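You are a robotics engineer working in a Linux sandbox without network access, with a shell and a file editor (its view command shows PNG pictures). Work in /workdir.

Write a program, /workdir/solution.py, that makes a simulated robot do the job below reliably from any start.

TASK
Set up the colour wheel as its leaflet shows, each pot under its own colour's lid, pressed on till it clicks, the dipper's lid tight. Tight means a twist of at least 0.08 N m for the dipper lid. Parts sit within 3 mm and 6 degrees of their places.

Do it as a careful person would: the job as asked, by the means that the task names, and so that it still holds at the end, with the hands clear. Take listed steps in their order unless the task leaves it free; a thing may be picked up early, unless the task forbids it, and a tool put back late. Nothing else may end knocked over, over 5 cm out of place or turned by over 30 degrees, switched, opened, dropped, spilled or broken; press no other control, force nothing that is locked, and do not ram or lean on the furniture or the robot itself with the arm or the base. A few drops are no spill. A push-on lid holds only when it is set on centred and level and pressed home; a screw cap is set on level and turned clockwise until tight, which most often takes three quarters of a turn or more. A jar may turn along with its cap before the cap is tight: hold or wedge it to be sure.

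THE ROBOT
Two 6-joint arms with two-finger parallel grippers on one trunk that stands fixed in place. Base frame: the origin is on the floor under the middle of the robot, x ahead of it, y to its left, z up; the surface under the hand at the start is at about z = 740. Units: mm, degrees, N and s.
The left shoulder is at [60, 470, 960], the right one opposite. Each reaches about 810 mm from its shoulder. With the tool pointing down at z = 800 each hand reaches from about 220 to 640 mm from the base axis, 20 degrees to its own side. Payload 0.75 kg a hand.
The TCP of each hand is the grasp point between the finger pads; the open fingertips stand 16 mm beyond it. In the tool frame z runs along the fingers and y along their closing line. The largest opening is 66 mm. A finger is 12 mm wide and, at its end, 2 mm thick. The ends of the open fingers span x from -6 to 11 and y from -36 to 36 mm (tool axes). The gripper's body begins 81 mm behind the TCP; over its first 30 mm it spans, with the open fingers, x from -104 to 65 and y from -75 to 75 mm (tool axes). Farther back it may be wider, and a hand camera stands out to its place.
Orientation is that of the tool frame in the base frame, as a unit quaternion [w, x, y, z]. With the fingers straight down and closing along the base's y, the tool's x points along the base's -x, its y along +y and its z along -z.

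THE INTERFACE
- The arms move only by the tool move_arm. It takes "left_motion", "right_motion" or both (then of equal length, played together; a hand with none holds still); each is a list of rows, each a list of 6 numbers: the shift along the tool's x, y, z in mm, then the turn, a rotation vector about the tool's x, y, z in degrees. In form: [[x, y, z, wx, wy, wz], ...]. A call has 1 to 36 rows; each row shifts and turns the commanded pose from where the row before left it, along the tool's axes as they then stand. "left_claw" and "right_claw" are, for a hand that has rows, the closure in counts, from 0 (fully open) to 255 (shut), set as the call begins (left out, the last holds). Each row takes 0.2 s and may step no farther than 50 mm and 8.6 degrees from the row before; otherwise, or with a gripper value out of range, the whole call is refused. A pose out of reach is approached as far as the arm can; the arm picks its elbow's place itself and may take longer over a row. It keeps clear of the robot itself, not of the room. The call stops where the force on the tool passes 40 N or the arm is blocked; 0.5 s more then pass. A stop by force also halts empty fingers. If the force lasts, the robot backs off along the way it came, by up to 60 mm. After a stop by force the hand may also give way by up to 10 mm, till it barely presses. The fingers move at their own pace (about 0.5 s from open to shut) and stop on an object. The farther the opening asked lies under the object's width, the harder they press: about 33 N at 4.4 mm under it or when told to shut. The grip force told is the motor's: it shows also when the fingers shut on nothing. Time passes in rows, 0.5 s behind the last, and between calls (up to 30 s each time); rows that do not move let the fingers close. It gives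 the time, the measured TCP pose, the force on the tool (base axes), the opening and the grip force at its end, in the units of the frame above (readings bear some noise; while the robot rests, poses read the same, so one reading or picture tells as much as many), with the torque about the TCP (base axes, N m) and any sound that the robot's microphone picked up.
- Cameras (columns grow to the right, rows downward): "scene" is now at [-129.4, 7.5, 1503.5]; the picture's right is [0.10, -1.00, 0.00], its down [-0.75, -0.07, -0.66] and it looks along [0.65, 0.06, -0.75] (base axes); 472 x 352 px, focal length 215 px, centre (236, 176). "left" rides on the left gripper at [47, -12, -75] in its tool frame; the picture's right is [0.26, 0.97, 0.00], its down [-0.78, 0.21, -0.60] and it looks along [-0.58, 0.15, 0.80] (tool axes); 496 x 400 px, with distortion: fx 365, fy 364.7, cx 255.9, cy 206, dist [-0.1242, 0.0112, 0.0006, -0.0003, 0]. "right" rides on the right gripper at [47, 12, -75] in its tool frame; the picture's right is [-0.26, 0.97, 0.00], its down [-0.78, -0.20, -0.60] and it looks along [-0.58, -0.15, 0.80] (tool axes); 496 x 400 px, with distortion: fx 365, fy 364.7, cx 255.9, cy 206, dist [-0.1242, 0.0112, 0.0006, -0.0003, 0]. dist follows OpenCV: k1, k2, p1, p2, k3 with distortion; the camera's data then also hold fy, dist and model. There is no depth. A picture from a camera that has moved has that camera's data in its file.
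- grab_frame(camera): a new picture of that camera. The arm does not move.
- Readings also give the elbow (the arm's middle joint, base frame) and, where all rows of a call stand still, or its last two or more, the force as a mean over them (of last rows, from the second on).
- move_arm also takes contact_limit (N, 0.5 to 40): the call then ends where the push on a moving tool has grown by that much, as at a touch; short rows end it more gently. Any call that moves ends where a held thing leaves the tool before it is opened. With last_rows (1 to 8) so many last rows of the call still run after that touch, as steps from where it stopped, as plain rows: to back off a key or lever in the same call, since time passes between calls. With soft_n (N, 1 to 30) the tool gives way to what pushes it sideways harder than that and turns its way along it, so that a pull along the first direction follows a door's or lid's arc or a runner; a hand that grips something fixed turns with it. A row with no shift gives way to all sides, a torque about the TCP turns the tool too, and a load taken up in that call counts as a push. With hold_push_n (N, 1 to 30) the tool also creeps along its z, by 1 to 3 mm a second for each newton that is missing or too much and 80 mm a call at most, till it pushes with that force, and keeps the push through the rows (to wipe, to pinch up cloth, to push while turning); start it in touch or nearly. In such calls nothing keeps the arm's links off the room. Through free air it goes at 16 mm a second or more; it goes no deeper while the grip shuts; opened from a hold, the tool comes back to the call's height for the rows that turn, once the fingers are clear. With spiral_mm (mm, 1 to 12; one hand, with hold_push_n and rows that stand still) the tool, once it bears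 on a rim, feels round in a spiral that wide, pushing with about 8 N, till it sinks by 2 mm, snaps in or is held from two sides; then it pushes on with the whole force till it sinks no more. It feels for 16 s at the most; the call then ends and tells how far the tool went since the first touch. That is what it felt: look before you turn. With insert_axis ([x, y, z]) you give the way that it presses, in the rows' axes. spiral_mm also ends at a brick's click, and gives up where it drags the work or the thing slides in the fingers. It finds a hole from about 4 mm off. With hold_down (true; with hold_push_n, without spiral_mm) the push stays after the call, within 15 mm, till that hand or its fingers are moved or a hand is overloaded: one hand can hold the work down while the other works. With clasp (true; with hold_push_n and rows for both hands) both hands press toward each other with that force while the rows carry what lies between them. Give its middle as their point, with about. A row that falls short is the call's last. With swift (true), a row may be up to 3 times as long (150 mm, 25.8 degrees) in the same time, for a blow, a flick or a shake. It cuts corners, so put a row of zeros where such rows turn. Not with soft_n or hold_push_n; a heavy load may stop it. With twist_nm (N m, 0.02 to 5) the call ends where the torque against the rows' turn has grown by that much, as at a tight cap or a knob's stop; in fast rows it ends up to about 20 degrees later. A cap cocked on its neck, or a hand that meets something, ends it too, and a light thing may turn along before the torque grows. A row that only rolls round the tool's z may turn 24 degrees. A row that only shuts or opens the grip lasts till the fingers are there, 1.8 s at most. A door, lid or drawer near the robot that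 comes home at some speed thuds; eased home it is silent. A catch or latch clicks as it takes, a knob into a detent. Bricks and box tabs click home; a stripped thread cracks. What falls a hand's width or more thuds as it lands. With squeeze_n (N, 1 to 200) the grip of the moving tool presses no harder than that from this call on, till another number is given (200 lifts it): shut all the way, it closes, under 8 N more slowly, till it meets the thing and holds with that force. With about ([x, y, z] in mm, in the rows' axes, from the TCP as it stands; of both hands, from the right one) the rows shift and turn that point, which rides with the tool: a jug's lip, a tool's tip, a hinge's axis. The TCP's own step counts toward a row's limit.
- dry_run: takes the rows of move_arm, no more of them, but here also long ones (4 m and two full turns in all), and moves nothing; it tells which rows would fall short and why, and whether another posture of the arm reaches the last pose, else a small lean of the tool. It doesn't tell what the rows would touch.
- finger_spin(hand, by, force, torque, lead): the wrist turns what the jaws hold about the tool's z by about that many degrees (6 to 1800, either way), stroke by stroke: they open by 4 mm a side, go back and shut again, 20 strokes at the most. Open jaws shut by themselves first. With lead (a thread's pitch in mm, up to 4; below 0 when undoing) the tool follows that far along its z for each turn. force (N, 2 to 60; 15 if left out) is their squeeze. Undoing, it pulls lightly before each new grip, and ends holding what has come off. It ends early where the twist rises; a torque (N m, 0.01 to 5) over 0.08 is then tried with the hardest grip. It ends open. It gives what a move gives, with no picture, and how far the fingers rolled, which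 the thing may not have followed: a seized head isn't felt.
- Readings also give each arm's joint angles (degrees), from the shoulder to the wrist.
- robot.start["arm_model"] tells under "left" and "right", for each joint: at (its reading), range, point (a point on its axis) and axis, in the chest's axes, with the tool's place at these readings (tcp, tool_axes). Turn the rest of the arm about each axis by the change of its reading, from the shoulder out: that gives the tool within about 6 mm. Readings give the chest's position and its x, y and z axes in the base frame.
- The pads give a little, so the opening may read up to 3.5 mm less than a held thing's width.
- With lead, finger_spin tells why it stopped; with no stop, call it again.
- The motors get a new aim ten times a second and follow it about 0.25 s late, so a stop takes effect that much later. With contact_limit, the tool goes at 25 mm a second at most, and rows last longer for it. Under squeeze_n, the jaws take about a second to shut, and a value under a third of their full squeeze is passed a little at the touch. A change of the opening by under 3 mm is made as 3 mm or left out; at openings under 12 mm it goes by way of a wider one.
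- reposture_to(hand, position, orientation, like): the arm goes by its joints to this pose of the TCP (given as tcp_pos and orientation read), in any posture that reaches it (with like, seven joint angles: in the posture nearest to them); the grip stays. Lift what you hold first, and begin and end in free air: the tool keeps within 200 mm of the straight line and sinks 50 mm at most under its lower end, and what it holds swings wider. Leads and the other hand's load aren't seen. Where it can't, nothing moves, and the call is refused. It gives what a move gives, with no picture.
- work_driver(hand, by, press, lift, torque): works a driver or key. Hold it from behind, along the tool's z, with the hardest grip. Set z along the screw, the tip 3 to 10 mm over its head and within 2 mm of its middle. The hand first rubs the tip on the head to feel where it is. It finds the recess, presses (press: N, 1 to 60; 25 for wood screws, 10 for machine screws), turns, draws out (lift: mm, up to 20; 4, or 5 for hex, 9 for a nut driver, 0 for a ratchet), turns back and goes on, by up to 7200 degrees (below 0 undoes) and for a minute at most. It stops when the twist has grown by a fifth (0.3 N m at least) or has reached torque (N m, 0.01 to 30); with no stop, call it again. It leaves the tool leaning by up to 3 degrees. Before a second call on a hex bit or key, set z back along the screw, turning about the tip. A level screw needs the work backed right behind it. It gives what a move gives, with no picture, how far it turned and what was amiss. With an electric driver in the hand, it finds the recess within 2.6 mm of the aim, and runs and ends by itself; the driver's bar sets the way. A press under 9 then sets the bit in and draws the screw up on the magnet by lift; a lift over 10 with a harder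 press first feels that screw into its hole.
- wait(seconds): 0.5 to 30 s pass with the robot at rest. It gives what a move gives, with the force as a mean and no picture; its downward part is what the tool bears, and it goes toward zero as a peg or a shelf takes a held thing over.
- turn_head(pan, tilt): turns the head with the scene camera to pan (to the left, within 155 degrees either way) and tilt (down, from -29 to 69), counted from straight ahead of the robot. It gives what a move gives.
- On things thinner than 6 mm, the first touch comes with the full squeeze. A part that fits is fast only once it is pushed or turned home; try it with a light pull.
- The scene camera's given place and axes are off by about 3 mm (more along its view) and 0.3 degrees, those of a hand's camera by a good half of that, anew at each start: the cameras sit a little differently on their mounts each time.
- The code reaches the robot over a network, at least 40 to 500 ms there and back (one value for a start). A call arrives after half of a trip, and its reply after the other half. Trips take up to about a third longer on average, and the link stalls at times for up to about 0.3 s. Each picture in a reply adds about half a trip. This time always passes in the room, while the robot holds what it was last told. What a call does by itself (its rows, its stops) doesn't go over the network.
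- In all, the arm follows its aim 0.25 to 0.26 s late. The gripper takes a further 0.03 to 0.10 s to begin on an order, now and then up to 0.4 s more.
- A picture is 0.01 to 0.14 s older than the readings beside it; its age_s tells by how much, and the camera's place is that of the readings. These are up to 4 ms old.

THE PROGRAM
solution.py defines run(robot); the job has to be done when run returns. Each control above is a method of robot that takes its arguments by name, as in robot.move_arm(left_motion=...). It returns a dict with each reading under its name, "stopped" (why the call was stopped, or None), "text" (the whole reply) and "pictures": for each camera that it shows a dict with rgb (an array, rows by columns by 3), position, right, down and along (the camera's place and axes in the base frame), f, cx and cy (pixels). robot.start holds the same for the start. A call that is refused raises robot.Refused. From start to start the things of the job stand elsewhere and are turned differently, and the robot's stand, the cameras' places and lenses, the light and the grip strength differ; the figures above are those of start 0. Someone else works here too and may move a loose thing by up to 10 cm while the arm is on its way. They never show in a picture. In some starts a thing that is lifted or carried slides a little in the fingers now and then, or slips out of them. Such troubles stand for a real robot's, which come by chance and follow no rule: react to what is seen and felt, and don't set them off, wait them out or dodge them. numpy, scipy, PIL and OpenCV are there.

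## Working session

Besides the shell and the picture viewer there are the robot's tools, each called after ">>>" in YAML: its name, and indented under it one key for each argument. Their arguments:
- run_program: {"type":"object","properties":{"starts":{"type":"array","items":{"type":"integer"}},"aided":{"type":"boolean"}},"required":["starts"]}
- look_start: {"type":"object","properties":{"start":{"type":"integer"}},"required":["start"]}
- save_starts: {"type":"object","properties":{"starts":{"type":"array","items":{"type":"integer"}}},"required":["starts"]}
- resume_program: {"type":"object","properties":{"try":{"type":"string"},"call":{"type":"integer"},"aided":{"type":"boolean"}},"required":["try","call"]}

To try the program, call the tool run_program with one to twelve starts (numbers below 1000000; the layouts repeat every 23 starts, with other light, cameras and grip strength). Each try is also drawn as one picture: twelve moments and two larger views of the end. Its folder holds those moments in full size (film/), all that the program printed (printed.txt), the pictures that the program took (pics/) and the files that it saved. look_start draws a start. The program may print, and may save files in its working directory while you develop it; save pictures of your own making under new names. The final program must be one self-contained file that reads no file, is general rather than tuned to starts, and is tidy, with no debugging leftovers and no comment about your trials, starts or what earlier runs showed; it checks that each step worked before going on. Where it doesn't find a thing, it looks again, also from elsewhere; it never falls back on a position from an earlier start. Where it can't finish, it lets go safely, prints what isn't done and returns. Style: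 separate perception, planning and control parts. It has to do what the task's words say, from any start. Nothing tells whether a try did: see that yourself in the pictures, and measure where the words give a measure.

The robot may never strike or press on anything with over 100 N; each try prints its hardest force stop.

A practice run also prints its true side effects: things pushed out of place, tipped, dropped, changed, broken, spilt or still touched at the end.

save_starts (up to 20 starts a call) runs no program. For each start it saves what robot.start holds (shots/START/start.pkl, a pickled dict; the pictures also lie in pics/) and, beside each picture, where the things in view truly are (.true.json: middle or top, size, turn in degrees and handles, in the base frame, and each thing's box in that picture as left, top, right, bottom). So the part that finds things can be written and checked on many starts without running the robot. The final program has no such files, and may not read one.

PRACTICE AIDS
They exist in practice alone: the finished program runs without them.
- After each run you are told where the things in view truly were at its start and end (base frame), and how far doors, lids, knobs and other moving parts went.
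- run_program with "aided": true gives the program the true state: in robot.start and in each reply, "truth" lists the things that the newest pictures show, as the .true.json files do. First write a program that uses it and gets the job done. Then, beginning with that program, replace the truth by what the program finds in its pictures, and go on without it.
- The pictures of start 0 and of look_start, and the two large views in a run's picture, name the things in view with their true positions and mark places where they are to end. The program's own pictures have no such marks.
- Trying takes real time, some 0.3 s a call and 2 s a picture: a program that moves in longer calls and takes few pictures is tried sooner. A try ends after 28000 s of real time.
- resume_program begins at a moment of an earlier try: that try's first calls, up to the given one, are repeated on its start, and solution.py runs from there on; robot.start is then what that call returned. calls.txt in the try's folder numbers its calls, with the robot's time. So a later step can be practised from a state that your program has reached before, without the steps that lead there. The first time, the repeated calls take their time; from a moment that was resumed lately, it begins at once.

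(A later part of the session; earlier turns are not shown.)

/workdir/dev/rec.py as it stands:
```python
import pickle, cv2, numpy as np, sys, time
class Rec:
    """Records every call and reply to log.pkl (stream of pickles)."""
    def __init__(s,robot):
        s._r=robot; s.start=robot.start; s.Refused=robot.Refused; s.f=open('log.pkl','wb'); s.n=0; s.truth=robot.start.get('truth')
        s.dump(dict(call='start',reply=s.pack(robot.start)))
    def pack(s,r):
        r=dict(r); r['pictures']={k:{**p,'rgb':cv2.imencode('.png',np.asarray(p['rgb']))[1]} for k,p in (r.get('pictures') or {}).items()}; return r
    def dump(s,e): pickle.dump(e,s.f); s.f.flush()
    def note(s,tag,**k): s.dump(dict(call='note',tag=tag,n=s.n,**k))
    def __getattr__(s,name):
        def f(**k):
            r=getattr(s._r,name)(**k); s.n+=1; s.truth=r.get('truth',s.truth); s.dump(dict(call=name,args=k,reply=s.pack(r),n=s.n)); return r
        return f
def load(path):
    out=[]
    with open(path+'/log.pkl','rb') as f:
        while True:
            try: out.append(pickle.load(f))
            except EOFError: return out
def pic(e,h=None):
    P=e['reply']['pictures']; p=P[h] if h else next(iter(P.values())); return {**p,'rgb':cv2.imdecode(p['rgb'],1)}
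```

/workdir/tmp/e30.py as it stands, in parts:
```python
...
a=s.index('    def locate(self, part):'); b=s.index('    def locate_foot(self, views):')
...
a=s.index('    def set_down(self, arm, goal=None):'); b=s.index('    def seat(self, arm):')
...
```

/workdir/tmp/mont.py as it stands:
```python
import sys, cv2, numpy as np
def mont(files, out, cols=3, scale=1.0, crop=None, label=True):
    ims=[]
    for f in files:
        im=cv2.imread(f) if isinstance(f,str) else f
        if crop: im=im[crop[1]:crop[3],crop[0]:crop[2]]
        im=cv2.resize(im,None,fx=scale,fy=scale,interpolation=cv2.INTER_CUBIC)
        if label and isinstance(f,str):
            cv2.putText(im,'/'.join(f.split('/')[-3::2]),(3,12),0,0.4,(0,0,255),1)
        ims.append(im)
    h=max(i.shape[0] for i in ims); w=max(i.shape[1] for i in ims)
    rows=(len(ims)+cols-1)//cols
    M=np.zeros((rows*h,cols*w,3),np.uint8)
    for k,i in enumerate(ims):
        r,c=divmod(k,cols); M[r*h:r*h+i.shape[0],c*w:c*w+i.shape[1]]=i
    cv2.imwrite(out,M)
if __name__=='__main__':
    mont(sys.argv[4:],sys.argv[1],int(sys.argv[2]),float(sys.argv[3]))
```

```bash
cd /workdir && cat src/d_plan.py
```

```text
# ======================================================================================
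# Planning: what stands where, and where the hand fits
# ======================================================================================

SAFE_Z = 824.0
STANDOFF = 50.0
HOVER = 43.0


@lru_cache(maxsize=None)
def hand_shape(opening):
    """Points over the hand in the tool frame, and the margin that each should keep."""
    z = np.array([16.5, 12, 6, 0, -8, -16, -26, -36, -48, -60, -70, -81.0])
    rear, front, thick = -1.7 + 0.36 * (z - 16.5), 8.2 - 0.2 * (z - 16.5), 2.4 - 0.43 * (z - 16.5)
    corners = [(rear, 0 * z), (front, 0 * z), (rear, thick), ((rear + front) / 2, thick), (front, thick)]
    fingers = [np.c_[x, side * (opening / 2 + out), z] for x, out in corners for side in (-1, 1)]
    x, y = (a.ravel() for a in np.meshgrid(np.linspace(-104, 65, 12), np.linspace(-75, 75, 11)))
    rim = (np.abs(y) == 75) | (x == -104) | (x == 65)
    body = [np.c_[x, y, np.full(len(x), -81.0)], np.c_[x, y, np.full(len(x), -111.0)][rim]]
    camera = [[x, y, -69.0] for x in (52.0, 66.0) for y in (-22.0, -8.0, 8.0, 22.0)]
    wrist = [ring(45.0, 8, z)[0] for z in (-160.0, -220.0)]
    points = np.vstack(fingers + body + [camera] + wrist)
    return points, 0.03 * (TIP[2] - points[:, 2])


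def part_shape(kind):
    """Points on the edges of a part, in its own frame."""
    return np.vstack([ring(kind.radius, 16, z)[0] for z in (0.0, -kind.height)])


def seat_of(part):
    """Pose of a part that sits in its place, in the wheel's frame; lids are just laid on."""
    if part.colour:
        height = POT.height + (LID_LAID if part.kind is LID else 0.0)
        return upright(WELL_RING * well_direction(part.colour) + (height - WELL_DEPTH) * UP)
    height = DIPPER.height + (CAP_LAID if part.kind is CAP else 0.0)
    return frame(turn_z(np.pi / 6), (height - WELL_DEPTH) * UP)


def sits(pose, seat):
    """Whether a part in that pose sits well in a seat."""
    off = pose[:3, 3] - seat[:3, 3]
    return np.hypot(*off[:2]) < 2.8 and abs(off[2]) < 2.8 and tilt_of(pose) < rad(5)


def base_of(part):
    """The part that a lid closes; None for other parts."""
    return {LID: Part(POT, part.colour), CAP: THE_DIPPER}.get(part.kind)


class Table:
    """The mat, the wheel, the loose parts and the parts that sit in the wheel."""

    def __init__(self, mat, wheel):
        self.mat, self.wheel = mat, wheel
        self.loose = {}
        self.seated = {}

    def poses(self):
        return {**self.loose, **{part: self.wheel @ seat for part, seat in self.seated.items()}}

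    def seat(self, part):
        """Where a part is to be laid; a lid goes where the part that it closes really sits."""
        seat = seat_of(part)
        if base_of(part) in self.seated:
            seat[:2, 3] = self.seated[base_of(part)][:2, 3]
        return self.wheel @ seat

    def is_another(self, part, pose):
        """Whether what was taken for a part in that pose is only the top of another part."""
        offsets = [apply(inverse(known), pose[:3, 3]) for other, known in self.poses().items() if other != part]
        return any(np.hypot(*off[:2]) < 6 and -8 < off[2] < 1.5 for off in offsets)

    def sinks(self, kind, pose):
        """Whether a part in that pose would reach deeper than what lies under it allows."""
        points = apply(pose, part_shape(kind))
        return (points[:, 2] < self.floor(points, -4.0) - WELL_DEPTH * (self.off_wheel(points) < 0) - 4).any()

    def empty_wells(self):
        return [colour for colour in COLOURS if Part(POT, colour) not in self.seated]

    def on_mat(self, points):
        """Points in the mat's frame."""
        return apply(inverse(self.mat), points)

    def off_mat(self, points):
        """How far outside the mat's edge the points lie; negative over it."""
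        return (np.abs(self.on_mat(points)[..., :2]) - MAT_HALF).max(-1)

    def off_wheel(self, points):
        return np.linalg.norm(points[..., :2] - self.wheel[:2, 3], axis=-1) - WHEEL_RADIUS

    def holds(self, points):
        """Whether the points lie over the part of the table that can be worked on."""
        local = self.on_mat(points)
        return (points[..., 0] > STAND_FRONT) & (local[..., 0] < MAT_HALF[0] + 10) & (np.abs(local[..., 1]) < 560)

    def floor(self, points, margin=0.0):
        """Height of what lies under the points, or within a margin of them."""
        return np.where(self.off_wheel(points) < margin, WHEEL_Z,
                        np.where(self.off_mat(points) < margin, MAT_Z, TABLE_Z))

    def settled(self, kind, pose):
        """A part's pose, set squarely on what lies under it if it nearly stands or lies so."""
        tilt = tilt_of(pose) - wrap(tilt_of(pose), np.pi / 2)
        rotation, middle = turn_z(heading(pose[:3, 2])) @ turn_y(tilt), middle_of(kind, pose)
        square = frame(rotation, middle + kind.height / 2 * rotation[:, 2])
        gap = apply(square, part_shape(kind))[:, 2].min() - self.floor(middle)
        if abs(tilt - tilt_of(pose)) < rad(5 if self.off_wheel(middle) < 0 else 10) and abs(gap) < 2.8:
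            return shifted(square, -gap * UP)
        return stance(pose[:3, 3], pose[:3, 2])

    def skyline(self, points):
        """Height of the highest thing near each point.  Loose parts get the wider berth."""
        heights = np.where(points[:, 0] < STAND_FRONT + 12, STAND_TOP, np.maximum(self.floor(points, 12.0), MAT_Z))
        for part, pose in self.poses().items():
            distances = np.linalg.norm((points - middle_of(part.kind, pose))[:, :2], axis=1)
            near = distances < part.kind.radius + (28 if part in self.loose else 12)
            heights = np.maximum(heights, near * apply(pose, part_shape(part.kind))[:, 2].max())
        return heights

    def room(self, points, margins=0.0, without=()):
        """Least distance from the points to a part, the robot's stand or the leaflet, which leans
        back behind the mat; negative if they dig into what lies under them."""
        if (points[:, 2] + 2 - 2 * margins < self.floor(points)).any():
            return -1.0
        leaflet = MAT_HALF[0] + 15 + 0.3 * (points[:, 2] - TABLE_Z) - self.on_mat(points)[:, 0]
        stand = np.maximum(points[:, 0] - STAND_FRONT, points[:, 2] - STAND_TOP) - 2 * margins
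        room = (np.minimum(leaflet, stand) - margins).min()
        middle = points.mean(0)
        for part, pose in self.poses().items():
            if part not in without and np.linalg.norm(pose[:2, 3] - middle[:2]) < 220:
                local = (points - pose[:3, 3]) @ pose[:3, :3]
                aside = np.hypot(local[:, 0], local[:, 1]) - part.kind.radius
                beyond = np.maximum(local[:, 2], -part.kind.height - local[:, 2])
                room = min(room, (np.hypot(np.maximum(aside, 0), np.maximum(beyond, 0)) - margins).min())
        return room

    def free_spots(self, part):
        """Poses in which a part could stand with room round it, those between the arms first."""
        others = np.array([pose[:2, 3] for other, pose in self.poses().items() if other != part] or [[0, 0]])
        spots = []
        for x in -MAT_HALF[0] + np.array([-100.0, -50.0, 45.0, 100.0, 160.0]):
            for y in np.arange(-360.0, 361.0, 40.0):
                spot = apply(self.mat, [x, y, 0.0])
                spot[2] = self.floor(spot) + part.kind.height
                room = min(np.linalg.norm(others - spot[:2], axis=1).min() - 20, self.off_wheel(spot))
                if room > part.kind.radius + 20:
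                    spots.append(upright(spot))
        return sorted(spots, key=lambda spot: abs(spot[1, 3]) + 2 * abs(spot[0, 3] - 330))


def lift_needed(arm, tool):
    """How far the tool has to rise till the hand and its load are higher than any part can be."""
    return max(0.0, SAFE_Z - apply(tool, arm.shape())[:, 2].min())


def swinging(arm, start, goal, most_turn, least_count):
    """The tool's rotations on its way from one pose to another.  They follow the joints, which keeps the
    wrist from stretching out."""
    first, last = arm.chain.solve(start), arm.chain.solve(goal)
    count = int(max(least_count, np.abs(last - first)[3:].max() / most_turn)) + 2
    return [arm.chain.pose(angles)[:3, :3] for angles in np.linspace(first, last, count)]


def crossing(arm, goal):
    """Poses that lead straight from above the tool to above the goal, clear of all parts."""
    def raised(tool):
        return shifted(tool, lift_needed(arm, tool) * UP)

    start, goal = raised(arm.pose), raised(goal)
    rotations = swinging(arm, start, goal, 0.5, np.linalg.norm(goal[:3, 3] - start[:3, 3]) / 150)
    return [raised(frame(*pose)) for pose in zip(rotations, np.linspace(start[:3, 3], goal[:3, 3], len(rotations)))]


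def skirting(start, gate, goal, radius):
    """A level way that leads round a circle about the origin to a gate and from there straight to the
    goal: a cost, which is highest inside the circle, the way's corners, and how far along it they lie."""
    band = np.linspace(start, gate, 16)
    for _ in range(100):
        band[1:-1] = (band[:-2] + band[2:]) / 2
        band = unit(band) * np.maximum(np.linalg.norm(band, axis=1, keepdims=True), radius)
    corners = np.vstack([start, band, goal])
    lengths = np.r_[0.0, np.linalg.norm(np.diff(corners, axis=0), axis=1).cumsum()]
    return lengths[-1] + 4 * (lengths[-1] - lengths[-2]), corners, lengths


def carrying(arm, table, goal):
    """A crossing with a load.  It keeps low and, as far as the arm reaches, beside the wheel, so that a
    part that slips has a short fall onto flat ground, where it is just clear of the fingers."""
    gap = arm.load.kind.depth + arm.load.kind.inset + 3
    centre, level = table.wheel[:2, 3], min(arm.pose[2, 3], goal[2, 3])
    start, end = arm.pose[:2, 3] - centre, goal[:2, 3] - centre
    radius = min(WHEEL_RADIUS + arm.load.kind.radius + 20, np.linalg.norm([start, end], axis=1).max())
    ways = [skirting(start, gate, end, radius) for gate in (end, start, *ring(radius, 16)[0][:, :2])]
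    paths = []
    for _, corners, lengths in sorted(ways, key=lambda way: way[0]):
        rotations = swinging(arm, arm.pose, goal, 0.15, lengths[-1] / 25)
        stations = np.linspace(0, lengths[-1], len(rotations))
        xs, ys = (np.interp(stations, lengths, values) for values in (centre + corners).T)
        tools = [frame(rotation, [x, y, level]) for rotation, x, y in zip(rotations, xs, ys)]
        shapes = [apply(tool, arm.shape()) for tool in tools]
        lifts = np.array([(table.skyline(points) + gap - points[:, 2]).max() for points in shapes])
        paths.append([shifted(tool, max(0.0, lift) * UP) for tool, lift in zip(tools, maximum_filter1d(lifts, 3))])
        if all(map(arm.reaches, paths[-1])):
            return paths[-1]
    return min([*paths, crossing(arm, goal)], key=lambda path: max(map(arm.overreach, path)))


def parking(arm):
    return frame(attitude(0.0, 0.0), arm.chain.shoulder + [230.0, 0.0, -10.0])


def survey_spots(table, sweep):
    """Points to look at, row by row; each of three sweeps covers the gaps of those before it."""
    xs, ys = (((-225, -75, 75), range(340, -341, -170)), ((-225, -75, 75), range(-425, 426, 170)),
              ((-290, -150, 0), range(480, -481, -120)))[sweep]
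    return [apply(table.mat, [x, y, 8.0]) for row, y in enumerate(ys) for x in xs[::-1 if row % 2 else 1]]


def viewpoint(arm, table, target, distance, yaw=0.0, pitch=0.0, roll=0.0, high=0.15):
    """A tool pose, clear of everything, from which the hand's camera sees the target `high` of
    its focal length above the picture's middle.  None if the arm has no such pose."""
    spot = apply(arm.mount, distance * unit(np.array([0.0, -high, 1.0])))
    points, margins = hand_shape(FULL_OPENING)
    for extra in rad(np.arange(0, 75, 3)):
        rotation = attitude(heading(target - arm.chain.shoulder) + yaw, pitch + extra) @ turn_z(roll)
        tool = frame(rotation, target - rotation @ spot)
        tool = shifted(tool, lift_needed(arm, tool) * UP)
        if arm.reaches(tool, rad(22)) and table.room(apply(tool, points), margins) > 10:
            return tool
    return None


# ======================================================================================
# Planning: grasps and ways to the wheel
# ======================================================================================

SPINS = rad(np.arange(0, 360, 10))
# How far the fingers lean in a grasp and, at the end of the reach, how far short of a part's middle they pinch.
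LEANS = rad([-46, -38, -25, -12, 0, 8, 16, 22, 27, 31, 35, 40, 45, 50, 55, 55, 55, 57])
SHORTFALLS = np.r_[np.zeros(len(LEANS) - 3), 4.0, 8.0, 10.0]
SEATING_LEANS = np.flatnonzero((LEANS > rad(-15)) & (LEANS < rad(42)))
SEATING_COSTS = (np.maximum(0.0, LEANS[:, None] - rad(22)) / rad(6)) ** 2
RESTING_COST = 4.0
MOST_DROP = 6.0
STROKE = rad(90)
WELL_SLACK = WELL_RADIUS - 6.0

Move = namedtuple("Move", "cost arm grasp goal")
NO_MOVE = Move(np.inf, None, None, None)
Drag = namedtuple("Drag", "cost arm tool shift blockers")


def grasp_on(kind, spin, lean, shortfall=0.0):
    """Pose of the tool in a part's frame."""
    rotation, pinch = attitude(spin, lean), -kind.depth * UP - shortfall * direction(spin)
    return frame(rotation, pinch - rotation @ (TIP + [4 * np.sin(lean), 0.0, -kind.inset]))


def strain(arm, tool):
    """How awkward a pose is for the arm's joints; inf if it is out of reach.  A nearly straight
    elbow counts extra, for there the readings are least to be trusted."""
    if not arm.reaches(tool):
        return np.inf
    _, lean, bend, twist, wrist, roll = np.degrees(arm.chain.solve(tool))
    pitch = np.degrees(np.arccos(min(1.0, -tool[2, 2])))
    excesses = ((lean - 76) / 2, (45 - bend) / 16, (28 - bend) / 3, (30 - wrist) / 10, (pitch - 15) / 18)
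    return sum(max(0.0, excess) ** 2 for excess in excesses) + (twist / 60) ** 2 + (roll / 120) ** 2


def room_round(table, part, tool, extra=0.0):
    """The room that the open hand has round a part, in this pose and on its way in."""
    points, margins = hand_shape(part.kind.opening + extra)
    points = np.vstack([apply(backed(tool, distance), points) for distance in (0.0, 15.0)])
    return table.room(points, np.r_[margins, margins], (part, base_of(part)))


def opening_for(table, part, tool):
    """The opening with which to come down on a part: the wider, the more room the hand has to spare."""
    extras = (extra for extra in (8.0, 4.0) if room_round(table, part, tool, 2 * extra) > 4)
    return part.kind.opening + next(extras, 0.0)


def effort(arm, table, part, tool):
    """How awkward it is to have the open hand round a part in this pose; inf if it can't be."""
    cost, off = strain(arm, tool), backed(tool, STANDOFF)
    if not (np.isfinite(cost) and arm.reaches(off) and arm.reaches(shifted(off, HOVER * UP))):
        return np.inf
    room = room_round(table, part, tool)
    return cost + (max(0.0, 8 - room) / 2.5) ** 2 if room > 1.0 else np.inf


def spin_costs(table, pose):
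    """What each spin of a grasp costs.  Near the table the jaws should close level, which leaves
    only two good spins for a part that leans or lies there."""
    level = rad(15 if table.off_wheel(pose[:3, 3]) > 0 else 60) < tilt_of(pose) < rad(165)
    return 10.0 * level * (np.abs(np.sin(SPINS)) > 0.01)


def efforts(arm, table, part, pose, leans):
    """The effort of the better grasps on a part that stands so, by lean and spin."""
    costs, extras = np.full((len(LEANS), len(SPINS)), np.inf), spin_costs(table, pose)
    for i in leans:
        tools = [pose @ grasp_on(part.kind, spin, LEANS[i], SHORTFALLS[i]) for spin in SPINS]
        for least, j in sorted((strain(arm, tool) + extras[j], j) for j, tool in enumerate(tools)):
            if least < costs[i].min() + (3.0 if part.kind is DIPPER else 0.0):
                costs[i, j] = effort(arm, table, part, tools[j]) + extras[j]
    return costs + SHORTFALLS[:, None] / 2


def best_move(arm, part, taking, giving, goal):
    """Pairs the efforts of taking a part and of giving it up.  A round part may be given up at
    any spin; the dipper's foot fits only every sixth of a turn."""
    period = len(SPINS) // 6 if part.kind is DIPPER else 1
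    giving = giving.reshape(len(LEANS), -1, period).min(1)
    costs = taking + np.tile(giving, len(SPINS) // period) + (np.minimum(LEANS, 0)[:, None] / 0.6) ** 2
    i, j = np.unravel_index(costs.argmin(), costs.shape)
    return Move(costs[i, j], arm, grasp_on(part.kind, SPINS[j], LEANS[i], SHORTFALLS[i]), goal)


def usable(costs):
    return np.flatnonzero(np.isfinite(costs).any(1))


def cheapest(moves):
    return min([NO_MOVE, *moves], key=lambda move: move.cost)


def plan_move(arms, table, part, direct=True):
    """The next move of a loose part: to its seat (goal None) or, where no hand can well take it
    there, to a spot from which one can.  Its cost is that of the whole way; inf if there is none.
    A tipped dipper is stood up first, for only then does the turn of its foot show."""
    direct = direct and not (part is THE_DIPPER and tilt_of(table.loose[part]) > TIPPED)
    seat = shifted(table.seat(part), (0.0 if base_of(part) else MOST_DROP) * UP)
    taking = {arm: efforts(arm, table, part, table.loose[part], range(len(LEANS))) for arm in arms}
    seating = {arm: efforts(arm, table, part, seat, SEATING_LEANS) + SEATING_COSTS for arm in arms}
    best = cheapest(best_move(arm, part, taking[arm], seating[arm], None) for arm in arms if direct)
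    least = RESTING_COST + min(c.min() for c in taking.values()) + min(c.min() for c in seating.values())
    for count, spot in enumerate(table.free_spots(part) if np.isfinite(least) else ()):
        if best.cost < least + 1.0 + count / 4:
            break
        resting = {arm: efforts(arm, table, part, spot, np.union1d(usable(taking[arm]), usable(seating[arm])))
                   for arm in arms}
        first = cheapest(best_move(arm, part, taking[arm], resting[arm], spot) for arm in arms)
        second = cheapest(best_move(arm, part, resting[arm], seating[arm], None) for arm in arms)
        best = cheapest([best, first._replace(cost=first.cost + second.cost + RESTING_COST)])
    if lies(table.loose[part]) and min(c.min() for c in taking.values()) > 8.0:
        shift = plan_lying_move(arms, table, part)
        return shift if np.isfinite(shift.cost) else best
    return best


def plan_lying_move(arms, table, part):
    """A move for a part that lies or stands on its head.  It is laid where a hand can slant onto its top to stand
    it up or, failing that, stood on its head where a hand can slant onto it to lay it down."""
    def easiest(arm, pose, grasp, most_extra=0.0):
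        grasps = [frame(turn_z(spin), 0.0) @ grasp for spin in SPINS]
        return cheapest(Move(effort(arm, table, part, pose @ grasp) + extra, arm, grasp, pose)
                        for grasp, extra in zip(grasps, spin_costs(table, pose)) if extra <= most_extra)

    def handiest(poses, grasp, count):
        moves = [cheapest(easiest(arm, pose, grasp) for arm in arms) for pose in poses]
        return [move for move in sorted(moves, key=lambda move: move.cost)[:count] if move.arm]

    kind, spots, under = part.kind, table.free_spots(part), upside_down(part.kind)
    lying = [stance(spot[:3, 3] + (kind.radius - kind.height) * UP, -direction(yaw))
             for spot in spots for yaw in rad([-60, -30, 0, 30, 60])]
    next_moves = handiest(lying, grasp_on(kind, 0.0, rad(-38)), 12)
    next_moves += [move._replace(cost=move.cost + 30.0)
                   for move in handiest([spot @ under for spot in spots[:20]], under @ grasp_on(kind, 0.0, rad(52)), 4)]
    grasps = [grasp_on(kind._replace(depth=depth), 0.0, lean) for lean in rad([-105, -90, -75, -60, 75, 90, 105])
              for depth in np.arange(kind.depth, 0.7 * kind.height, 6.5)]
    grasps += [under @ grasp_on(kind, 0.0, lean) for lean in rad([-40, 0, 20, 35, 45, 52])]
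    takes = [(easiest(arm, table.loose[part], grasp, np.inf), grasp) for arm in arms for grasp in grasps]
    return cheapest(Move(take.cost + easiest(take.arm, later.goal, grasp).cost + later.cost,
                         take.arm, take.grasp, later.goal)
                    for take, grasp in takes if take.arm for later in next_moves)


def shut_in(arms, table, part):
    """Whether a part that can be taken now will be hard to take once those before it are seated."""
    def ease(state):
        return min(efforts(arm, state, part, table.loose[part], range(len(LEANS))).min() for arm in arms)

    later = Table(table.mat, table.wheel)
    later.seated = {other: seat_of(other) for other in STEPS[:STEPS.index(part)]}
    later.loose = {other: pose for other, pose in table.loose.items() if other not in later.seated}
    return table.off_wheel(table.loose[part][:3, 3]) < 150 and ease(later) > ease(table) + 3.0


def blocker_of(arms, table, part):
    """A loose neighbour that keeps the hands from a part and can itself be moved; None if none."""
    def distance(other):
        return np.linalg.norm(table.loose[other][:3, 3] - table.loose[part][:3, 3])

    for other in sorted(table.loose, key=distance)[1:4]:
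        cleared = copy.copy(table)
        cleared.loose = {key: pose for key, pose in table.loose.items() if key != other}
        if plan_move(arms, cleared, part).arm and plan_move(arms, table, other, direct=False).arm:
            return other
    return None


def plan_release(arm, table, goal, drops, most_turn=np.pi):
    """The tool's pose for letting go of the arm's load at one of `drops` above a goal, turned no
    farther than `most_turn` from how it is now; None if there is none."""
    part = arm.load
    spins = SPINS[::len(SPINS) // 6] if part.kind is DIPPER else SPINS
    if lies(goal) and not overturned(goal):
        spins = np.array([0.5, 1.5]) * np.pi - heading(arm.held[1, :3])
    options = [(drop / 3, shifted(goal, drop * UP) @ frame(turn_z(spin), 0.0) @ inverse(arm.held))
               for drop in drops for spin in spins]
    costs = [extra + effort(arm, table, part, tool) if np.linalg.norm(step_between(arm.pose, tool)[3:]) <= most_turn
             else np.inf for extra, tool in options]
    return options[int(np.argmin(costs))][1] if np.isfinite(min(costs)) else None


def plan_riddance(arm, table):
    """The tool's pose in which its load, turned as it is, just touches a free spot; None if there is none."""
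    lowest = apply(frame(arm.pose[:3, :3], 0.0), arm.shape())[:, 2].min()
    tools = [frame(arm.pose[:3, :3], np.r_[spot[:2, 3], table.floor(spot[:3, 3]) + 2 - lowest])
             for spot in table.free_spots(arm.load)]
    return next(filter(arm.reaches, tools), None)


def seats_in_reach(arms, wheel, most_lean):
    """Whether every well has a hand that can bring a pot over it with fingers that lean no farther."""
    def reached(top):
        return any(arm.reaches(shifted(grasp_on(POT, heading(top - arm.chain.shoulder), lean), top))
                   for arm in arms for lean in (0.0, most_lean / 2, most_lean))

    return all(reached((wheel @ seat_of(Part(POT, colour)))[:3, 3] + MOST_DROP * UP) for colour in COLOURS)


def plan_drag(arms, table):
    """The shortest drag, by shut fingers in an empty well, that brings all wells within reach.
    It goes along the well's own direction, which leaves the wheel's turn as it is.  None if there is none."""
    points, margins = hand_shape(0.0)
    drags = []
    for colour in table.empty_wells():
        way = table.wheel[:3, :3] @ well_direction(colour)
        length = next((length for length in range(15, 121, 5)
                       if seats_in_reach(arms, shifted(table.wheel, length * way), rad(33))), None)
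        if length is None or table.off_mat(table.wheel[:3, 3] + length * way) > -WHEEL_RADIUS:
            continue
        path = table.wheel[:2, 3] + np.linspace(0, length, 9)[:, None] * way[:2]
        blockers = [part for part, pose in table.loose.items()
                    if np.linalg.norm(path - pose[:2, 3], axis=1).min() < WHEEL_RADIUS + part.kind.radius + 8]
        well = table.wheel[:3, 3] + WELL_RING * way - 7 * UP
        for arm in arms:
            for lean in rad([0, 8, 16, 24]):
                rotation = attitude(heading(well - arm.chain.shoulder), lean)
                tool = frame(rotation, well - rotation @ TIP)
                if table.room(apply(shifted(tool, 8 * UP), points), margins) > 4:
                    cost = strain(arm, tool) + length / 3 + 6 * len(blockers)
                    drags.append(Drag(cost, arm, tool, (length + WELL_SLACK) * way, blockers))
    return min((drag for drag in drags if np.isfinite(drag.cost)), key=lambda drag: drag.cost, default=None)


def hovering(tool):
    """A pose above a place of release, from which the camera sees past the load onto its seat."""
    return shifted(tool, HOVER * UP - tool[:3, :3] @ [17.0, 0.0, 40.0] * [1, 1, 0])


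def plan_strokes(arms, table, cap):
    """The arm, and the tool's poses along a clockwise stroke, for screwing a cap that stands so."""
    strokes = []
    for arm in arms:
        spins = heading(cap[:3, 3] - arm.chain.shoulder) + np.linspace(STROKE / 2, -STROKE / 2, 19)
        for lean in LEANS[LEANS > 0]:
            tools = [upright(cap[:3, 3]) @ grasp_on(CAP, spin, lean) for spin in spins]
            strokes.append((max(effort(arm, table, THE_CAP, tool) for tool in tools[::6]), arm, tools))
    cost, arm, tools = min(strokes, key=lambda stroke: stroke[0])
    return (arm, tools) if np.isfinite(cost) else (None, None)
```

```bash
cd /workdir && cat > tmp/g1.py <<'E'
from v import *
L=load('runs/042_start169')
for lo,hi in ((668,677),(688,696),(776,783),(831,838),(1005,1012)):
    for e in L:
        if e['call'] not in('note','start') and lo<=e['n']<=hi:
            r=e['reply']; a=e['args']
            h='left' if 'left_motion' in a else 'right'
            print(e['n'],e['call'],h,len(a.get(h+'_motion',[])),{k:v for k,v in a.items() if 'motion' not in k},r.get('t'),r.get(h+'_gripper_width'),r.get(h+'_gripper_force'),r.get('stopped'),r.get('heard'))
    print()
E
python3 tmp/g1.py; grep -nE "^ *(6[6-9][0-9]|7[0-1][0-9]) " runs/042_start169/trace.txt | cut -c1-220
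```

```text
668 grab_frame right 0 {'camera': 'right'} None None None None None
669 move_arm right 7 {} 1065.5 48.1 0.1 None None
670 move_arm right 1 {} 1066.4 48.1 0.1 None None
671 move_arm right 1 {} 1067.2 48.1 0.0 None None
672 move_arm right 4 {'squeeze_n': 200.0, 'right_claw': 255} 1068.9 25.1 33.3 None None
673 move_arm right 3 {} 1070.1 25.1 32.8 None None
674 move_arm right 4 {'squeeze_n': 200.0, 'right_claw': 101} 1072.2 40.1 0.1 None None
675 move_arm right 6 {} 1074.0 40.1 0.0 None None
676 move_arm right 4 {} 1075.5 40.1 0.1 None None
677 move_arm right 18 {'right_claw': 0} 1079.8 65.9 0.1 None None

688 grab_frame right 0 {'camera': 'right'} None None None None None
689 move_arm right 7 {} 1106.0 48.1 0.0 None None
690 move_arm right 1 {} 1107.0 48.1 0.1 None None
691 move_arm right 1 {} 1107.8 48.1 0.1 None None
692 move_arm right 4 {'squeeze_n': 200.0, 'right_claw': 255} 1109.5 24.9 33.3 None None
693 move_arm right 3 {} 1110.8 24.9 32.6 None None
694 move_arm right 4 {'squeeze_n': 200.0, 'right_claw': 101} 1112.8 39.9 0.0 None None
695 move_arm right 6 {} 1114.7 39.9 0.1 None None
696 move_arm right 4 {} 1116.2 39.9 0.1 None None

776 move_arm right 1 {} 1255.0 50.0 0.2 None None
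777 move_arm right 1 {} 1255.9 50.0 0.1 None None
778 move_arm right 1 {} 1256.7 50.0 0.1 None None
779 move_arm right 4 {'squeeze_n': 200.0, 'right_claw': 255} 1258.4 0.0 25.2 None None
780 move_arm right 3 {} 1259.6 0.0 25.8 None None
781 move_arm right 4 {'squeeze_n': 200.0, 'right_claw': 90} 1261.3 42.6 0.1 None None
782 move_arm right 6 {} 1263.1 42.6 0.0 None None
783 move_arm right 3 {} 1264.4 42.6 0.1 None None

831 move_arm right 1 {} 1331.9 50.0 0.0 None None
832 move_arm right 1 {} 1332.9 50.0 0.1 None None
833 move_arm right 1 {} 1333.8 50.0 0.1 None None
834 move_arm right 4 {'squeeze_n': 200.0, 'right_claw': 255} 1335.4 0.0 25.5 None None
835 move_arm right 3 {} 1336.6 0.0 25.8 None None
836 move_arm right 4 {'squeeze_n': 200.0, 'right_claw': 90} 1338.3 42.8 0.2 None None
837 move_arm right 6 {} 1340.2 42.8 0.0 None None
838 move_arm right 4 {} 1341.6 42.8 0.0 None None

1005 grab_frame right 0 {'camera': 'right'} None None None None None
1006 move_arm right 8 {} 1585.8 46.9 0.0 None None
1007 move_arm right 1 {} 1586.6 46.9 0.2 None None
1008 move_arm right 4 {'squeeze_n': 200.0, 'right_claw': 255} 1588.3 0.0 26.2 None None
1009 move_arm right 3 {} 1589.5 0.0 25.6 None None
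1010 move_arm right 4 {'squeeze_n': 200.0, 'right_claw': 90} 1591.2 42.9 0.0 None None
1011 move_arm right 6 {} 1593.1 42.9 0.0 None None
1012 move_arm right 9 {'right_claw': 0} 1595.5 65.9 0.1 None None

431: 660     < let_go L pot = None
432: 660    < seat = True
433: 660   < carry = L
434: 661   wheel True [ 0.1 -0.   0.4] 0.0
435: 661   < recognise blue pot [458.2 -46.  790.8]<0.1@45 [3.  3.  3.  0.1 0.1 0. ] = [458.  -45.8 791.2]<0.4@-18
436: 661   < inspect L blue pot = True
437: 661  < install = None
438: 661  > install purple pot
439: 661   > carry purple pot
440: 663    < recognise purple pot [350.4  52.5 755. ]<90.0@-180 = [350.   53.  754.9]<90.0@180
441: 663    < locate purple pot = None
442: 663    plan purple pot [350.   53.  754.9]<90.0@180 Move(12.9 R lean -46 goal [ 293.5 -131.1  774. ]<0.0@0)
443: 668    < recognise purple pot [350.   53.  754.9]<90.0@180 = [343.7  51.3 754.7]<90.0@-180
444: 671    < settle R [345.8  51.4 763.9]<136.0@0 [ 3.2  0.  16.5] = [-0.9  0.4  0.1]
445: 675    < let_go R pot = None
446: 675    < pick R purple pot [-9.2  0.  -2. ]<134.0@-0 = False
447: 675   < carry = None
448: 675   > carry purple pot
449: 683    < find_pose purple pot [360.7  51.5 754.7] = [353.4  55.5 754.5]<91.0@-178
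450: 683    < locate purple pot = None
451: 683    plan purple pot [353.4  55.5 754.7]<90.0@-178 Move(12.9 R lean -46 goal [ 293.5 -131.1  774. ]<0.0@0)
452: 688    < recognise purple pot [353.4  55.5 754.7]<90.0@-178 = [347.3  53.  754.6]<90.0@-176
453: 691    < settle R [349.3  53.2 763.8]<136.0@4 [ 3.2  0.  16.5] = [ 0.  -0.2 -0.8]
454: 695    < let_go R pot = None
455: 695    < pick R purple pot [-9.2  0.  -2. ]<134.0@-0 = False
456: 695   < carry = None
457: 695   > carry purple pot
458: 703    < find_pose purple pot [364.2  54.3 754.6] = [356.6  60.6 755. ]<91.1@-173
459: 703    < locate purple pot = None
460: 703    plan purple pot [356.6  60.6 754.7]<90.0@-173 Move(13.0 R lean -46 goal [ 293.5 -131.1  774. ]<0.0@0)
461: 708    < recognise purple pot [356.6  60.6 754.7]<90.0@-173 = [351.4  58.  754.6]<90.0@-172
462: 710    < settle R [353.4  58.3 763.8]<136.0@8 [ 3.2  0.  16.5] = [-0.7  0.3 -0.6]
463: 714    < let_go R pot = None
464: 714    < pick R purple pot [-9.2  0.  -2. ]<134.0@-0 = False
465: 714   < carry = None
466: 714   > carry purple pot
```

```bash
cd /workdir && grep -nE "pick|recognise .*(pot|lid) .* = |find_pose|SLIP|plan " runs/042_start169/trace.txt | grep -v "0\.1 0\.1 0\. " | cut -c1-200 | sed -n 1,150p
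```

```text
16:  90    plan dipper [610.4 181.  801.7]<0.1@-157 Move(4.1 L lean 16 goal [343.9 -51.3 789.5]<0.0@0)
19:  95    < pick L dipper [ 0.3 -0.6 -2.8]<164.0@-60 = True
36: 115    plan dipper [344.6 -53.2 789.1]<0.1@77 Move(0.0 R lean 16 goal None)
39: 121    < pick R dipper [ 0.7 -0.  -2.8]<164.0@0 = True
56: 141   < find_pose dipper [506.1 -94.1 780.6] = [506.4 -94.  805.5]<5.0@172
65: 147    < find_pose dipper [508.6 -96.5 782.4] = [506.8 -94.4 806. ]<0.7@-98
72: 147    plan dipper [506.5 -94.6 806. ]<0.7@-97 Move(0.0 R lean 16 goal None)
75: 153    < pick R dipper [ 0.7  0.1 -2.8]<164.0@10 = True
92: 178   < find_pose dipper [505.1 -94.9 780.8] = [505.6 -95.2 806.2]<1.2@-87
103: 181    < recognise dipper lid [ 588.4 -338.8  764.3]<1.6@-161 = None
105: 181    plan dipper lid [ 588.4 -338.8  764.3]<1.6@-161 Move(0.0 R lean 8 goal None)
106: 184    < recognise dipper lid [ 588.4 -338.8  764.3]<1.6@-161 = [ 585.7 -339.3  764.3]<1.6@-160
108: 189    < pick R dipper lid [ 1.4  0.2 10.4]<172.0@10 = True
111: 191     SLIP
114: 198    < find_pose dipper lid [518.  -97.3 775. ] = None
115: 204    < find_pose dipper lid [505.6 -95.3 809. ] = None
116: 206    < recognise dipper lid [518.  -97.3 781. ]<0.0@0 = None
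118: 214    < find_pose dipper lid [603.9  38.6 776. ] = None
119: 218    < recognise dipper lid [518.  -97.3 781. ]<0.0@0 = None
121: 226    < find_pose dipper lid [557.2  68.2 776. ] = None
122: 230    < recognise dipper lid [518.  -97.3 781. ]<0.0@0 = [523.7 -95.7 781. ]<0.0@51
124: 238    < find_pose dipper lid [482.4  55.  776. ] = None
125: 242    < recognise dipper lid [518.  -97.3 781. ]<0.0@0 = None
127: 248    < find_pose dipper lid [ 520.  -124.4  793. ] = [ 536.4 -119.1  797.2]<58.8@-28
129: 248    plan dipper lid [ 536.4 -119.1  797.2]<58.8@-28 Move(8.7 R lean 40 goal [294.7 108.9 752. ]<0.0@0)
130: 250    < recognise dipper lid [ 536.4 -119.1  797.2]<58.8@-28 = [ 537.7 -119.   797.2]<58.8@-28
132: 254    < pick R dipper lid [-5.4 -3.1  9.8]<140.0@30 = True
134: 258     < recognise dipper lid [300.6  96.8 797.3]<0.5@151 = [299.1  97.  797.3]<0.6@124
142: 267    < recognise dipper lid [295.6 106.4 752. ]<0.0@0 = [294.8 112.  752.1]<0.0@15
144: 267    plan dipper lid [294.8 112.  752.1]<0.0@15 Move(0.3 R lean 22 goal None)
145: 272    < recognise dipper lid [294.8 112.  752.1]<0.0@15 = [292.9 105.2 752. ]<0.0@-2
147: 275    < pick R dipper lid [-0.3 -1.8 10.6]<158.0@80 = True
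149: 279     < recognise dipper lid [503.1 -92.4 857.5]<0.7@-5 = [503.8 -90.3 855.7]<1.0@3
187: 350    < recognise pink pot [618.2  59.4 786. ]<0.0@154 = [618.1  60.  786. ]<0.0@152
189: 350    plan pink pot [618.1  60.  786. ]<0.0@152 Move(7.3 L lean 35 goal [343.7 -91.3 774. ]<0.0@0)
190: 353    < recognise pink pot [618.1  60.  786. ]<0.0@152 = [618.7  59.8 786.3]<0.1@148
192: 357    < pick L pink pot [-2.   1.7  2.9]<145.0@-40 = True
194: 361     < recognise pink pot [345.1 -81.6 817.3]<0.4@-107 = [344.8 -80.8 818.3]<0.3@-171
202: 370    < recognise pink pot [344.2 -91.4 774. ]<0.0@0 = [344.9 -92.1 774. ]<0.0@-6
204: 370    plan pink pot [344.9 -92.1 774. ]<0.0@-6 Move(0.0 R lean 0 goal None)
205: 373    < recognise pink pot [344.9 -92.1 774. ]<0.0@-6 = [344.9 -92.8 774.1]<0.0@-135
207: 375    < pick R pink pot [2.1 2.5 2. ]<180.0@50 = True
209: 379     < recognise pink pot [ 470.1 -127.7  835.8]<0.3@-130 = [ 468.8 -127.   831.7]<0.4@-136
226: 399    < recognise red pot [460.3 145.9 786. ]<0.0@-111 = [459.5 146.  786. ]<0.0@-144
228: 399    plan red pot [459.5 146.  786. ]<0.0@-144 Move(4.0 L lean 8 goal [344.1 -11.3 774. ]<0.0@0)
229: 402    < recognise red pot [459.5 146.  786. ]<0.0@-144 = [459.8 146.2 786.1]<0.0@147
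231: 406    < pick L red pot [ 1.5 -1.3  2.4]<172.0@-40 = True
233: 410     < recognise red pot [349.9 -19.9 817.4]<0.6@-79 = [349.3 -19.2 817.2]<0.6@-75
241: 420    < recognise red pot [346.3 -11.2 774. ]<0.0@0 = [346.7 -13.4 774. ]<0.0@35
243: 420    plan red pot [346.7 -13.4 774. ]<0.0@35 Move(0.0 R lean 8 goal None)
244: 425    < recognise red pot [346.7 -13.4 774. ]<0.0@35 = [346.  -15.4 774.1]<0.0@-129
246: 427    < pick R red pot [1.  1.7 2.4]<172.0@60 = True
248: 431     < recognise red pot [ 508.7 -155.3  834.6]<0.5@2 = [ 508.5 -152.3  832.7]<3.7@-102
265: 448    < recognise orange pot [564.1  95.2 786. ]<0.0@142 = [564.1  95.6 786. ]<0.0@127
267: 448    plan orange pot [564.1  95.6 786. ]<0.0@127 Move(4.3 L lean 16 goal [344.1 -11.3 774. ]<0.0@0)
268: 451    < recognise orange pot [564.1  95.6 786. ]<0.0@127 = [564.4  96.2 786.2]<0.0@153
270: 456    < pick L orange pot [ 0.5 -0.4  2.7]<164.0@-40 = True
272: 460     < recognise orange pot [348.4 -15.9 820.8]<0.4@159 = [348.1 -15.6 821.4]<0.9@133
280: 470    < recognise orange pot [345.3 -11.2 774. ]<0.0@0 = [343.8 -10.2 774. ]<0.0@-67
282: 470    plan orange pot [343.8 -10.2 774. ]<0.0@-67 Move(0.0 R lean 16 goal None)
283: 475    < recognise orange pot [343.8 -10.2 774. ]<0.0@-67 = [342.7 -13.  773.8]<0.0@49
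285: 477    < pick R orange pot [0.3 0.6 2.7]<164.0@60 = True
287: 481     < recognise orange pot [ 557.9 -144.4  833.4]<0.6@-10 = [ 558.7 -143.   833. ]<0.2@-148
304: 499    < recognise yellow pot [507.3 274.  786. ]<0.0@51 = [508.6 274.4 785.9]<0.0@32
306: 499    plan yellow pot [508.6 274.4 785.9]<0.0@32 Move(4.4 L lean 8 goal [344.1 -11.3 774. ]<0.0@0)
307: 502    < recognise yellow pot [508.6 274.4 785.9]<0.0@32 = [508.6 274.5 786.1]<0.0@150
309: 504    < pick L yellow pot [ 1.9 -0.7  2.4]<172.0@-20 = True
311: 508     < recognise yellow pot [353.  -20.5 818.6]<0.4@-173 = [352.6 -20.  818.9]<0.9@152
319: 516    < recognise yellow pot [343.1  -9.4 774. ]<0.0@0 = [342.7  -9.7 773.9]<0.0@-41
321: 516    plan yellow pot [342.7  -9.7 773.9]<0.0@-41 Move(0.4 R lean 22 goal None)
322: 521    < recognise yellow pot [342.7  -9.7 773.9]<0.0@-41 = [341.8 -12.9 773.8]<0.0@34
324: 524    < pick R yellow pot [-0.2 -0.3  2.8]<158.0@60 = True
326: 528     < recognise yellow pot [572.6 -94.7 831.6]<0.9@11 = [572.8 -93.3 829.4]<2.7@-145
343: 547    < recognise green pot [487.9  75.4 786. ]<0.0@125 = [486.9  75.6 786. ]<0.0@129
345: 547    plan green pot [486.9  75.6 786. ]<0.0@129 Move(4.9 L lean 8 goal [344.1 -11.3 774. ]<0.0@0)
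346: 550    < recognise green pot [486.9  75.6 786. ]<0.0@129 = [487.   76.  786.1]<0.0@132
348: 554    < pick L green pot [ 1.5 -1.3  2.4]<172.0@-40 = True
350: 558     < recognise green pot [349.1 -20.2 816.7]<0.4@-102 = [349.6 -21.3 817.5]<0.3@-155
358: 567    < recognise green pot [344.5 -11.5 774. ]<0.0@0 = [343.9 -12.1 774. ]<0.0@133
360: 567    plan green pot [343.9 -12.1 774. ]<0.0@133 Move(0.9 R lean 22 goal None)
361: 572    < recognise green pot [343.9 -12.1 774. ]<0.0@133 = [342.9 -15.2 773.9]<0.0@44
363: 575    < pick R green pot [-0.2 -0.3  2.8]<158.0@60 = True
365: 579     < recognise green pot [551.8 -45.7 831.6]<0.9@25 = [551.2 -44.6 830.6]<0.4@27
373: 592     < recognise green pot [551.9 -49.1 793. ]<0.3@-155 = [552.2 -48.4 792.5]<1.1@63
384: 600    < recognise teal pot [368.6 225.5 774. ]<0.0@155 = [368.4 225.8 774. ]<0.0@-23
386: 600    plan teal pot [368.4 225.8 774. ]<0.0@-23 Move(3.4 L lean 27 goal None)
387: 603    < recognise teal pot [368.4 225.8 774. ]<0.0@-23 = [368.5 227.  774. ]<0.0@-36
389: 608    < pick L teal pot [-0.8 -0.9  2.9]<153.0@50 = True
391: 612     < recognise teal pot [500.9 -23.2 826.4]<1.1@-50 = [500.6 -22.7 826.4]<0.7@-43
397: 617     < recognise teal pot [505.1 -23.8 834.4]<0.5@-42 = [505.  -23.7 834.4]<0.4@-19
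414: 634    < recognise blue pot [380.  127.6 774. ]<0.0@118 = [379.2 127.3 774. ]<0.0@124
416: 634    plan blue pot [379.2 127.3 774. ]<0.0@124 Move(1.3 L lean 22 goal None)
417: 637    < recognise blue pot [379.2 127.3 774. ]<0.0@124 = [379.7 128.3 774.1]<0.0@145
419: 639    < pick L blue pot [-0.1  0.3  2.8]<158.0@-80 = True
421: 643     < recognise blue pot [457.1 -43.3 828.8]<0.9@-71 = [457.  -43.3 829.1]<1.1@-75
429: 657     < recognise blue pot [457.5 -45.2 794.5]<0.4@172 = [457.5 -45.3 794.5]<0.8@157
440: 663    < recognise purple pot [350.4  52.5 755. ]<90.0@-180 = [350.   53.  754.9]<90.0@180
442: 663    plan purple pot [350.   53.  754.9]<90.0@180 Move(12.9 R lean -46 goal [ 293.5 -131.1  774. ]<0.0@0)
443: 668    < recognise purple pot [350.   53.  754.9]<90.0@180 = [343.7  51.3 754.7]<90.0@-180
446: 675    < pick R purple pot [-9.2  0.  -2. ]<134.0@-0 = False
449: 683    < find_pose purple pot [360.7  51.5 754.7] = [353.4  55.5 754.5]<91.0@-178
451: 683    plan purple pot [353.4  55.5 754.7]<90.0@-178 Move(12.9 R lean -46 goal [ 293.5 -131.1  774. ]<0.0@0)
452: 688    < recognise purple pot [353.4  55.5 754.7]<90.0@-178 = [347.3  53.  754.6]<90.0@-176
455: 695    < pick R purple pot [-9.2  0.  -2. ]<134.0@-0 = False
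458: 703    < find_pose purple pot [364.2  54.3 754.6] = [356.6  60.6 755. ]<91.1@-173
460: 703    plan purple pot [356.6  60.6 754.7]<90.0@-173 Move(13.0 R lean -46 goal [ 293.5 -131.1  774. ]<0.0@0)
461: 708    < recognise purple pot [356.6  60.6 754.7]<90.0@-173 = [351.4  58.  754.6]<90.0@-172
464: 714    < pick R purple pot [-9.2  0.  -2. ]<134.0@-0 = False
467: 722    < find_pose purple pot [368.3  60.4 754.6] = [357.2  65.9 754.5]<91.1@-171
469: 722    plan purple pot [357.2  65.9 754.7]<90.0@-171 Move(12.9 R lean -46 goal [ 293.5 -131.1  774. ]<0.0@0)
470: 727    < recognise purple pot [357.2  65.9 754.7]<90.0@-171 = [351.1  62.9 754.5]<90.1@-170
472: 732    < pick R purple pot [-9.2  0.  -2. ]<134.0@-0 = True
474: 736     < recognise purple pot [294.2 -89.6 817.1]<0.1@151 = [292.5 -92.5 811.7]<0.2@111
482: 745    < recognise purple pot [ 292.4 -129.2  774. ]<0.0@0 = [ 296.8 -127.6  774. ]<0.0@-173
484: 745    plan purple pot [ 296.8 -127.6  774. ]<0.0@-173 Move(0.0 R lean 0 goal None)
485: 748    < recognise purple pot [ 296.8 -127.6  774. ]<0.0@-173 = [ 296.  -129.3  774.1]<0.0@-138
487: 750    < pick R purple pot [1.6 2.8 2. ]<180.0@60 = True
489: 754     < recognise purple pot [454.6 -87.5 836.3]<0.1@30 = [453.8 -86.2 835.4]<0.1@-152
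506: 771    < recognise green lid [ 496.5 -243.9  762. ]<0.0@149 = [ 498.3 -242.6  762. ]<0.0@149
508: 771    plan green lid [ 498.3 -242.6  762. ]<0.0@149 Move(1.1 R lean 22 goal None)
509: 774    < recognise green lid [ 498.3 -242.6  762. ]<0.0@149 = [ 497.2 -243.   762.3]<0.1@172
512: 782    < pick R green lid [-1.8 -0.  10.6]<158.0@0 = False
515: 789    < find_pose green lid [ 497.2 -243.   757.3] = [ 501.3 -241.7  762.5]<1.8@-176
517: 789    plan green lid [ 501.5 -241.7  762. ]<0.0@-176 Move(1.1 R lean 22 goal None)
518: 792    < recognise green lid [ 501.5 -241.7  762. ]<0.0@-176 = [ 499.9 -243.1  762.3]<0.1@-135
520: 796    < pick R green lid [ 1.2  1.4 10.6]<158.0@-130 = True
522: 800     < recognise green lid [553.9 -48.3 837.2]<0.4@95 = [552.6 -47.5 838.1]<0.4@178
525: 800     < recognise green pot [549.9 -48.9 790.8]<0.4@-102 [3.  3.  0.5 0.  0.  0. ] = [550.8 -49.  790.7]<0.3@-12
544: 826    < recognise teal lid [ 309.1 -186.   750. ]<0.0@-87 = [ 310.4 -185.5  750. ]<0.0@-68
546: 826    plan teal lid [ 310.4 -185.5  750. ]<0.0@-68 Move(1.1 R lean 16 goal None)
547: 829    < recognise teal lid [ 310.4 -185.5  750. ]<0.0@-68 = [ 310.2 -189.3  750.1]<0.0@-89
550: 837    < pick R teal lid [ 0.1 -0.4 10.5]<164.0@100 = False
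553: 844    < find_pose teal lid [ 310.2 -189.3  745.1] = [ 289.3 -187.2  749.5]<1.4@-151
555: 844    plan teal lid [ 289.4 -187.2  750. ]<0.0@29 Move(1.2 R lean 16 goal None)
556: 847    < recognise teal lid [ 289.4 -187.2  750. ]<0.0@29 = [ 289.7 -190.1  750.1]<0.0@-85
558: 849    < pick R teal lid [ 0.1  0.4 10.5]<164.0@-100 = True
560: 853     < recognise teal lid [507.3 -23.1 834.8]<0.4@18 = [506.6 -21.7 834.8]<0.4@25
563: 853     < recognise teal pot [503.7 -28.5 790.8]<0.4@-28 [3.  3.  0.5 0.  0.  0. ] = [503.7 -28.1 791. ]<0.3@-85
582: 881    < recognise blue lid [ 392.9 -265.7  762. ]<0.0@-66 = [ 395.3 -264.4  762. ]<0.0@-74
584: 881    plan blue lid [ 395.3 -264.4  762. ]<0.0@-74 Move(0.0 R lean 8 goal None)
585: 884    < recognise blue lid [ 395.3 -264.4  762. ]<0.0@-74 = [ 393.9 -265.9  762.3]<0.1@-150
587: 888    < pick R blue lid [ 1.2  0.7 10.4]<172.0@30 = True
589: 892     < recognise blue lid [466.5 -39.7 838.3]<0.2@-128 = [465.4 -38.8 839.3]<0.8@-141
592: 892     < recognise blue pot [456.9 -46.9 791. ]<0.1@-10 [3.  3.  0.5 0.  0.  0. ] = [456.7 -47.1 791.1]<0.2@-118
611: 915    < recognise purple lid [ 640.6 -240.3  762. ]<0.0@-57 = [ 639.4 -236.5  762. ]<0.0@-70
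613: 915    plan purple lid [ 639.4 -236.5  762. ]<0.0@-70 Move(0.2 R lean 16 goal None)
614: 918    < recognise purple lid [ 639.4 -236.5  762. ]<0.0@-70 = [ 638.2 -237.   762.3]<0.1@-138
616: 920    < pick R purple lid [-0.4 -0.1 10.5]<164.0@20 = True
618: 924     < recognise purple lid [440.2 -91.8 838.4]<0.5@138 = [438.3 -91.8 839.7]<0.6@174
621: 924     < recognise purple pot [436.4 -95.5 791.3]<0.3@-155 [3.  3.  0.5 0.  0.  0. ] = [436.6 -95.5 791.3]<0.3@-155
```

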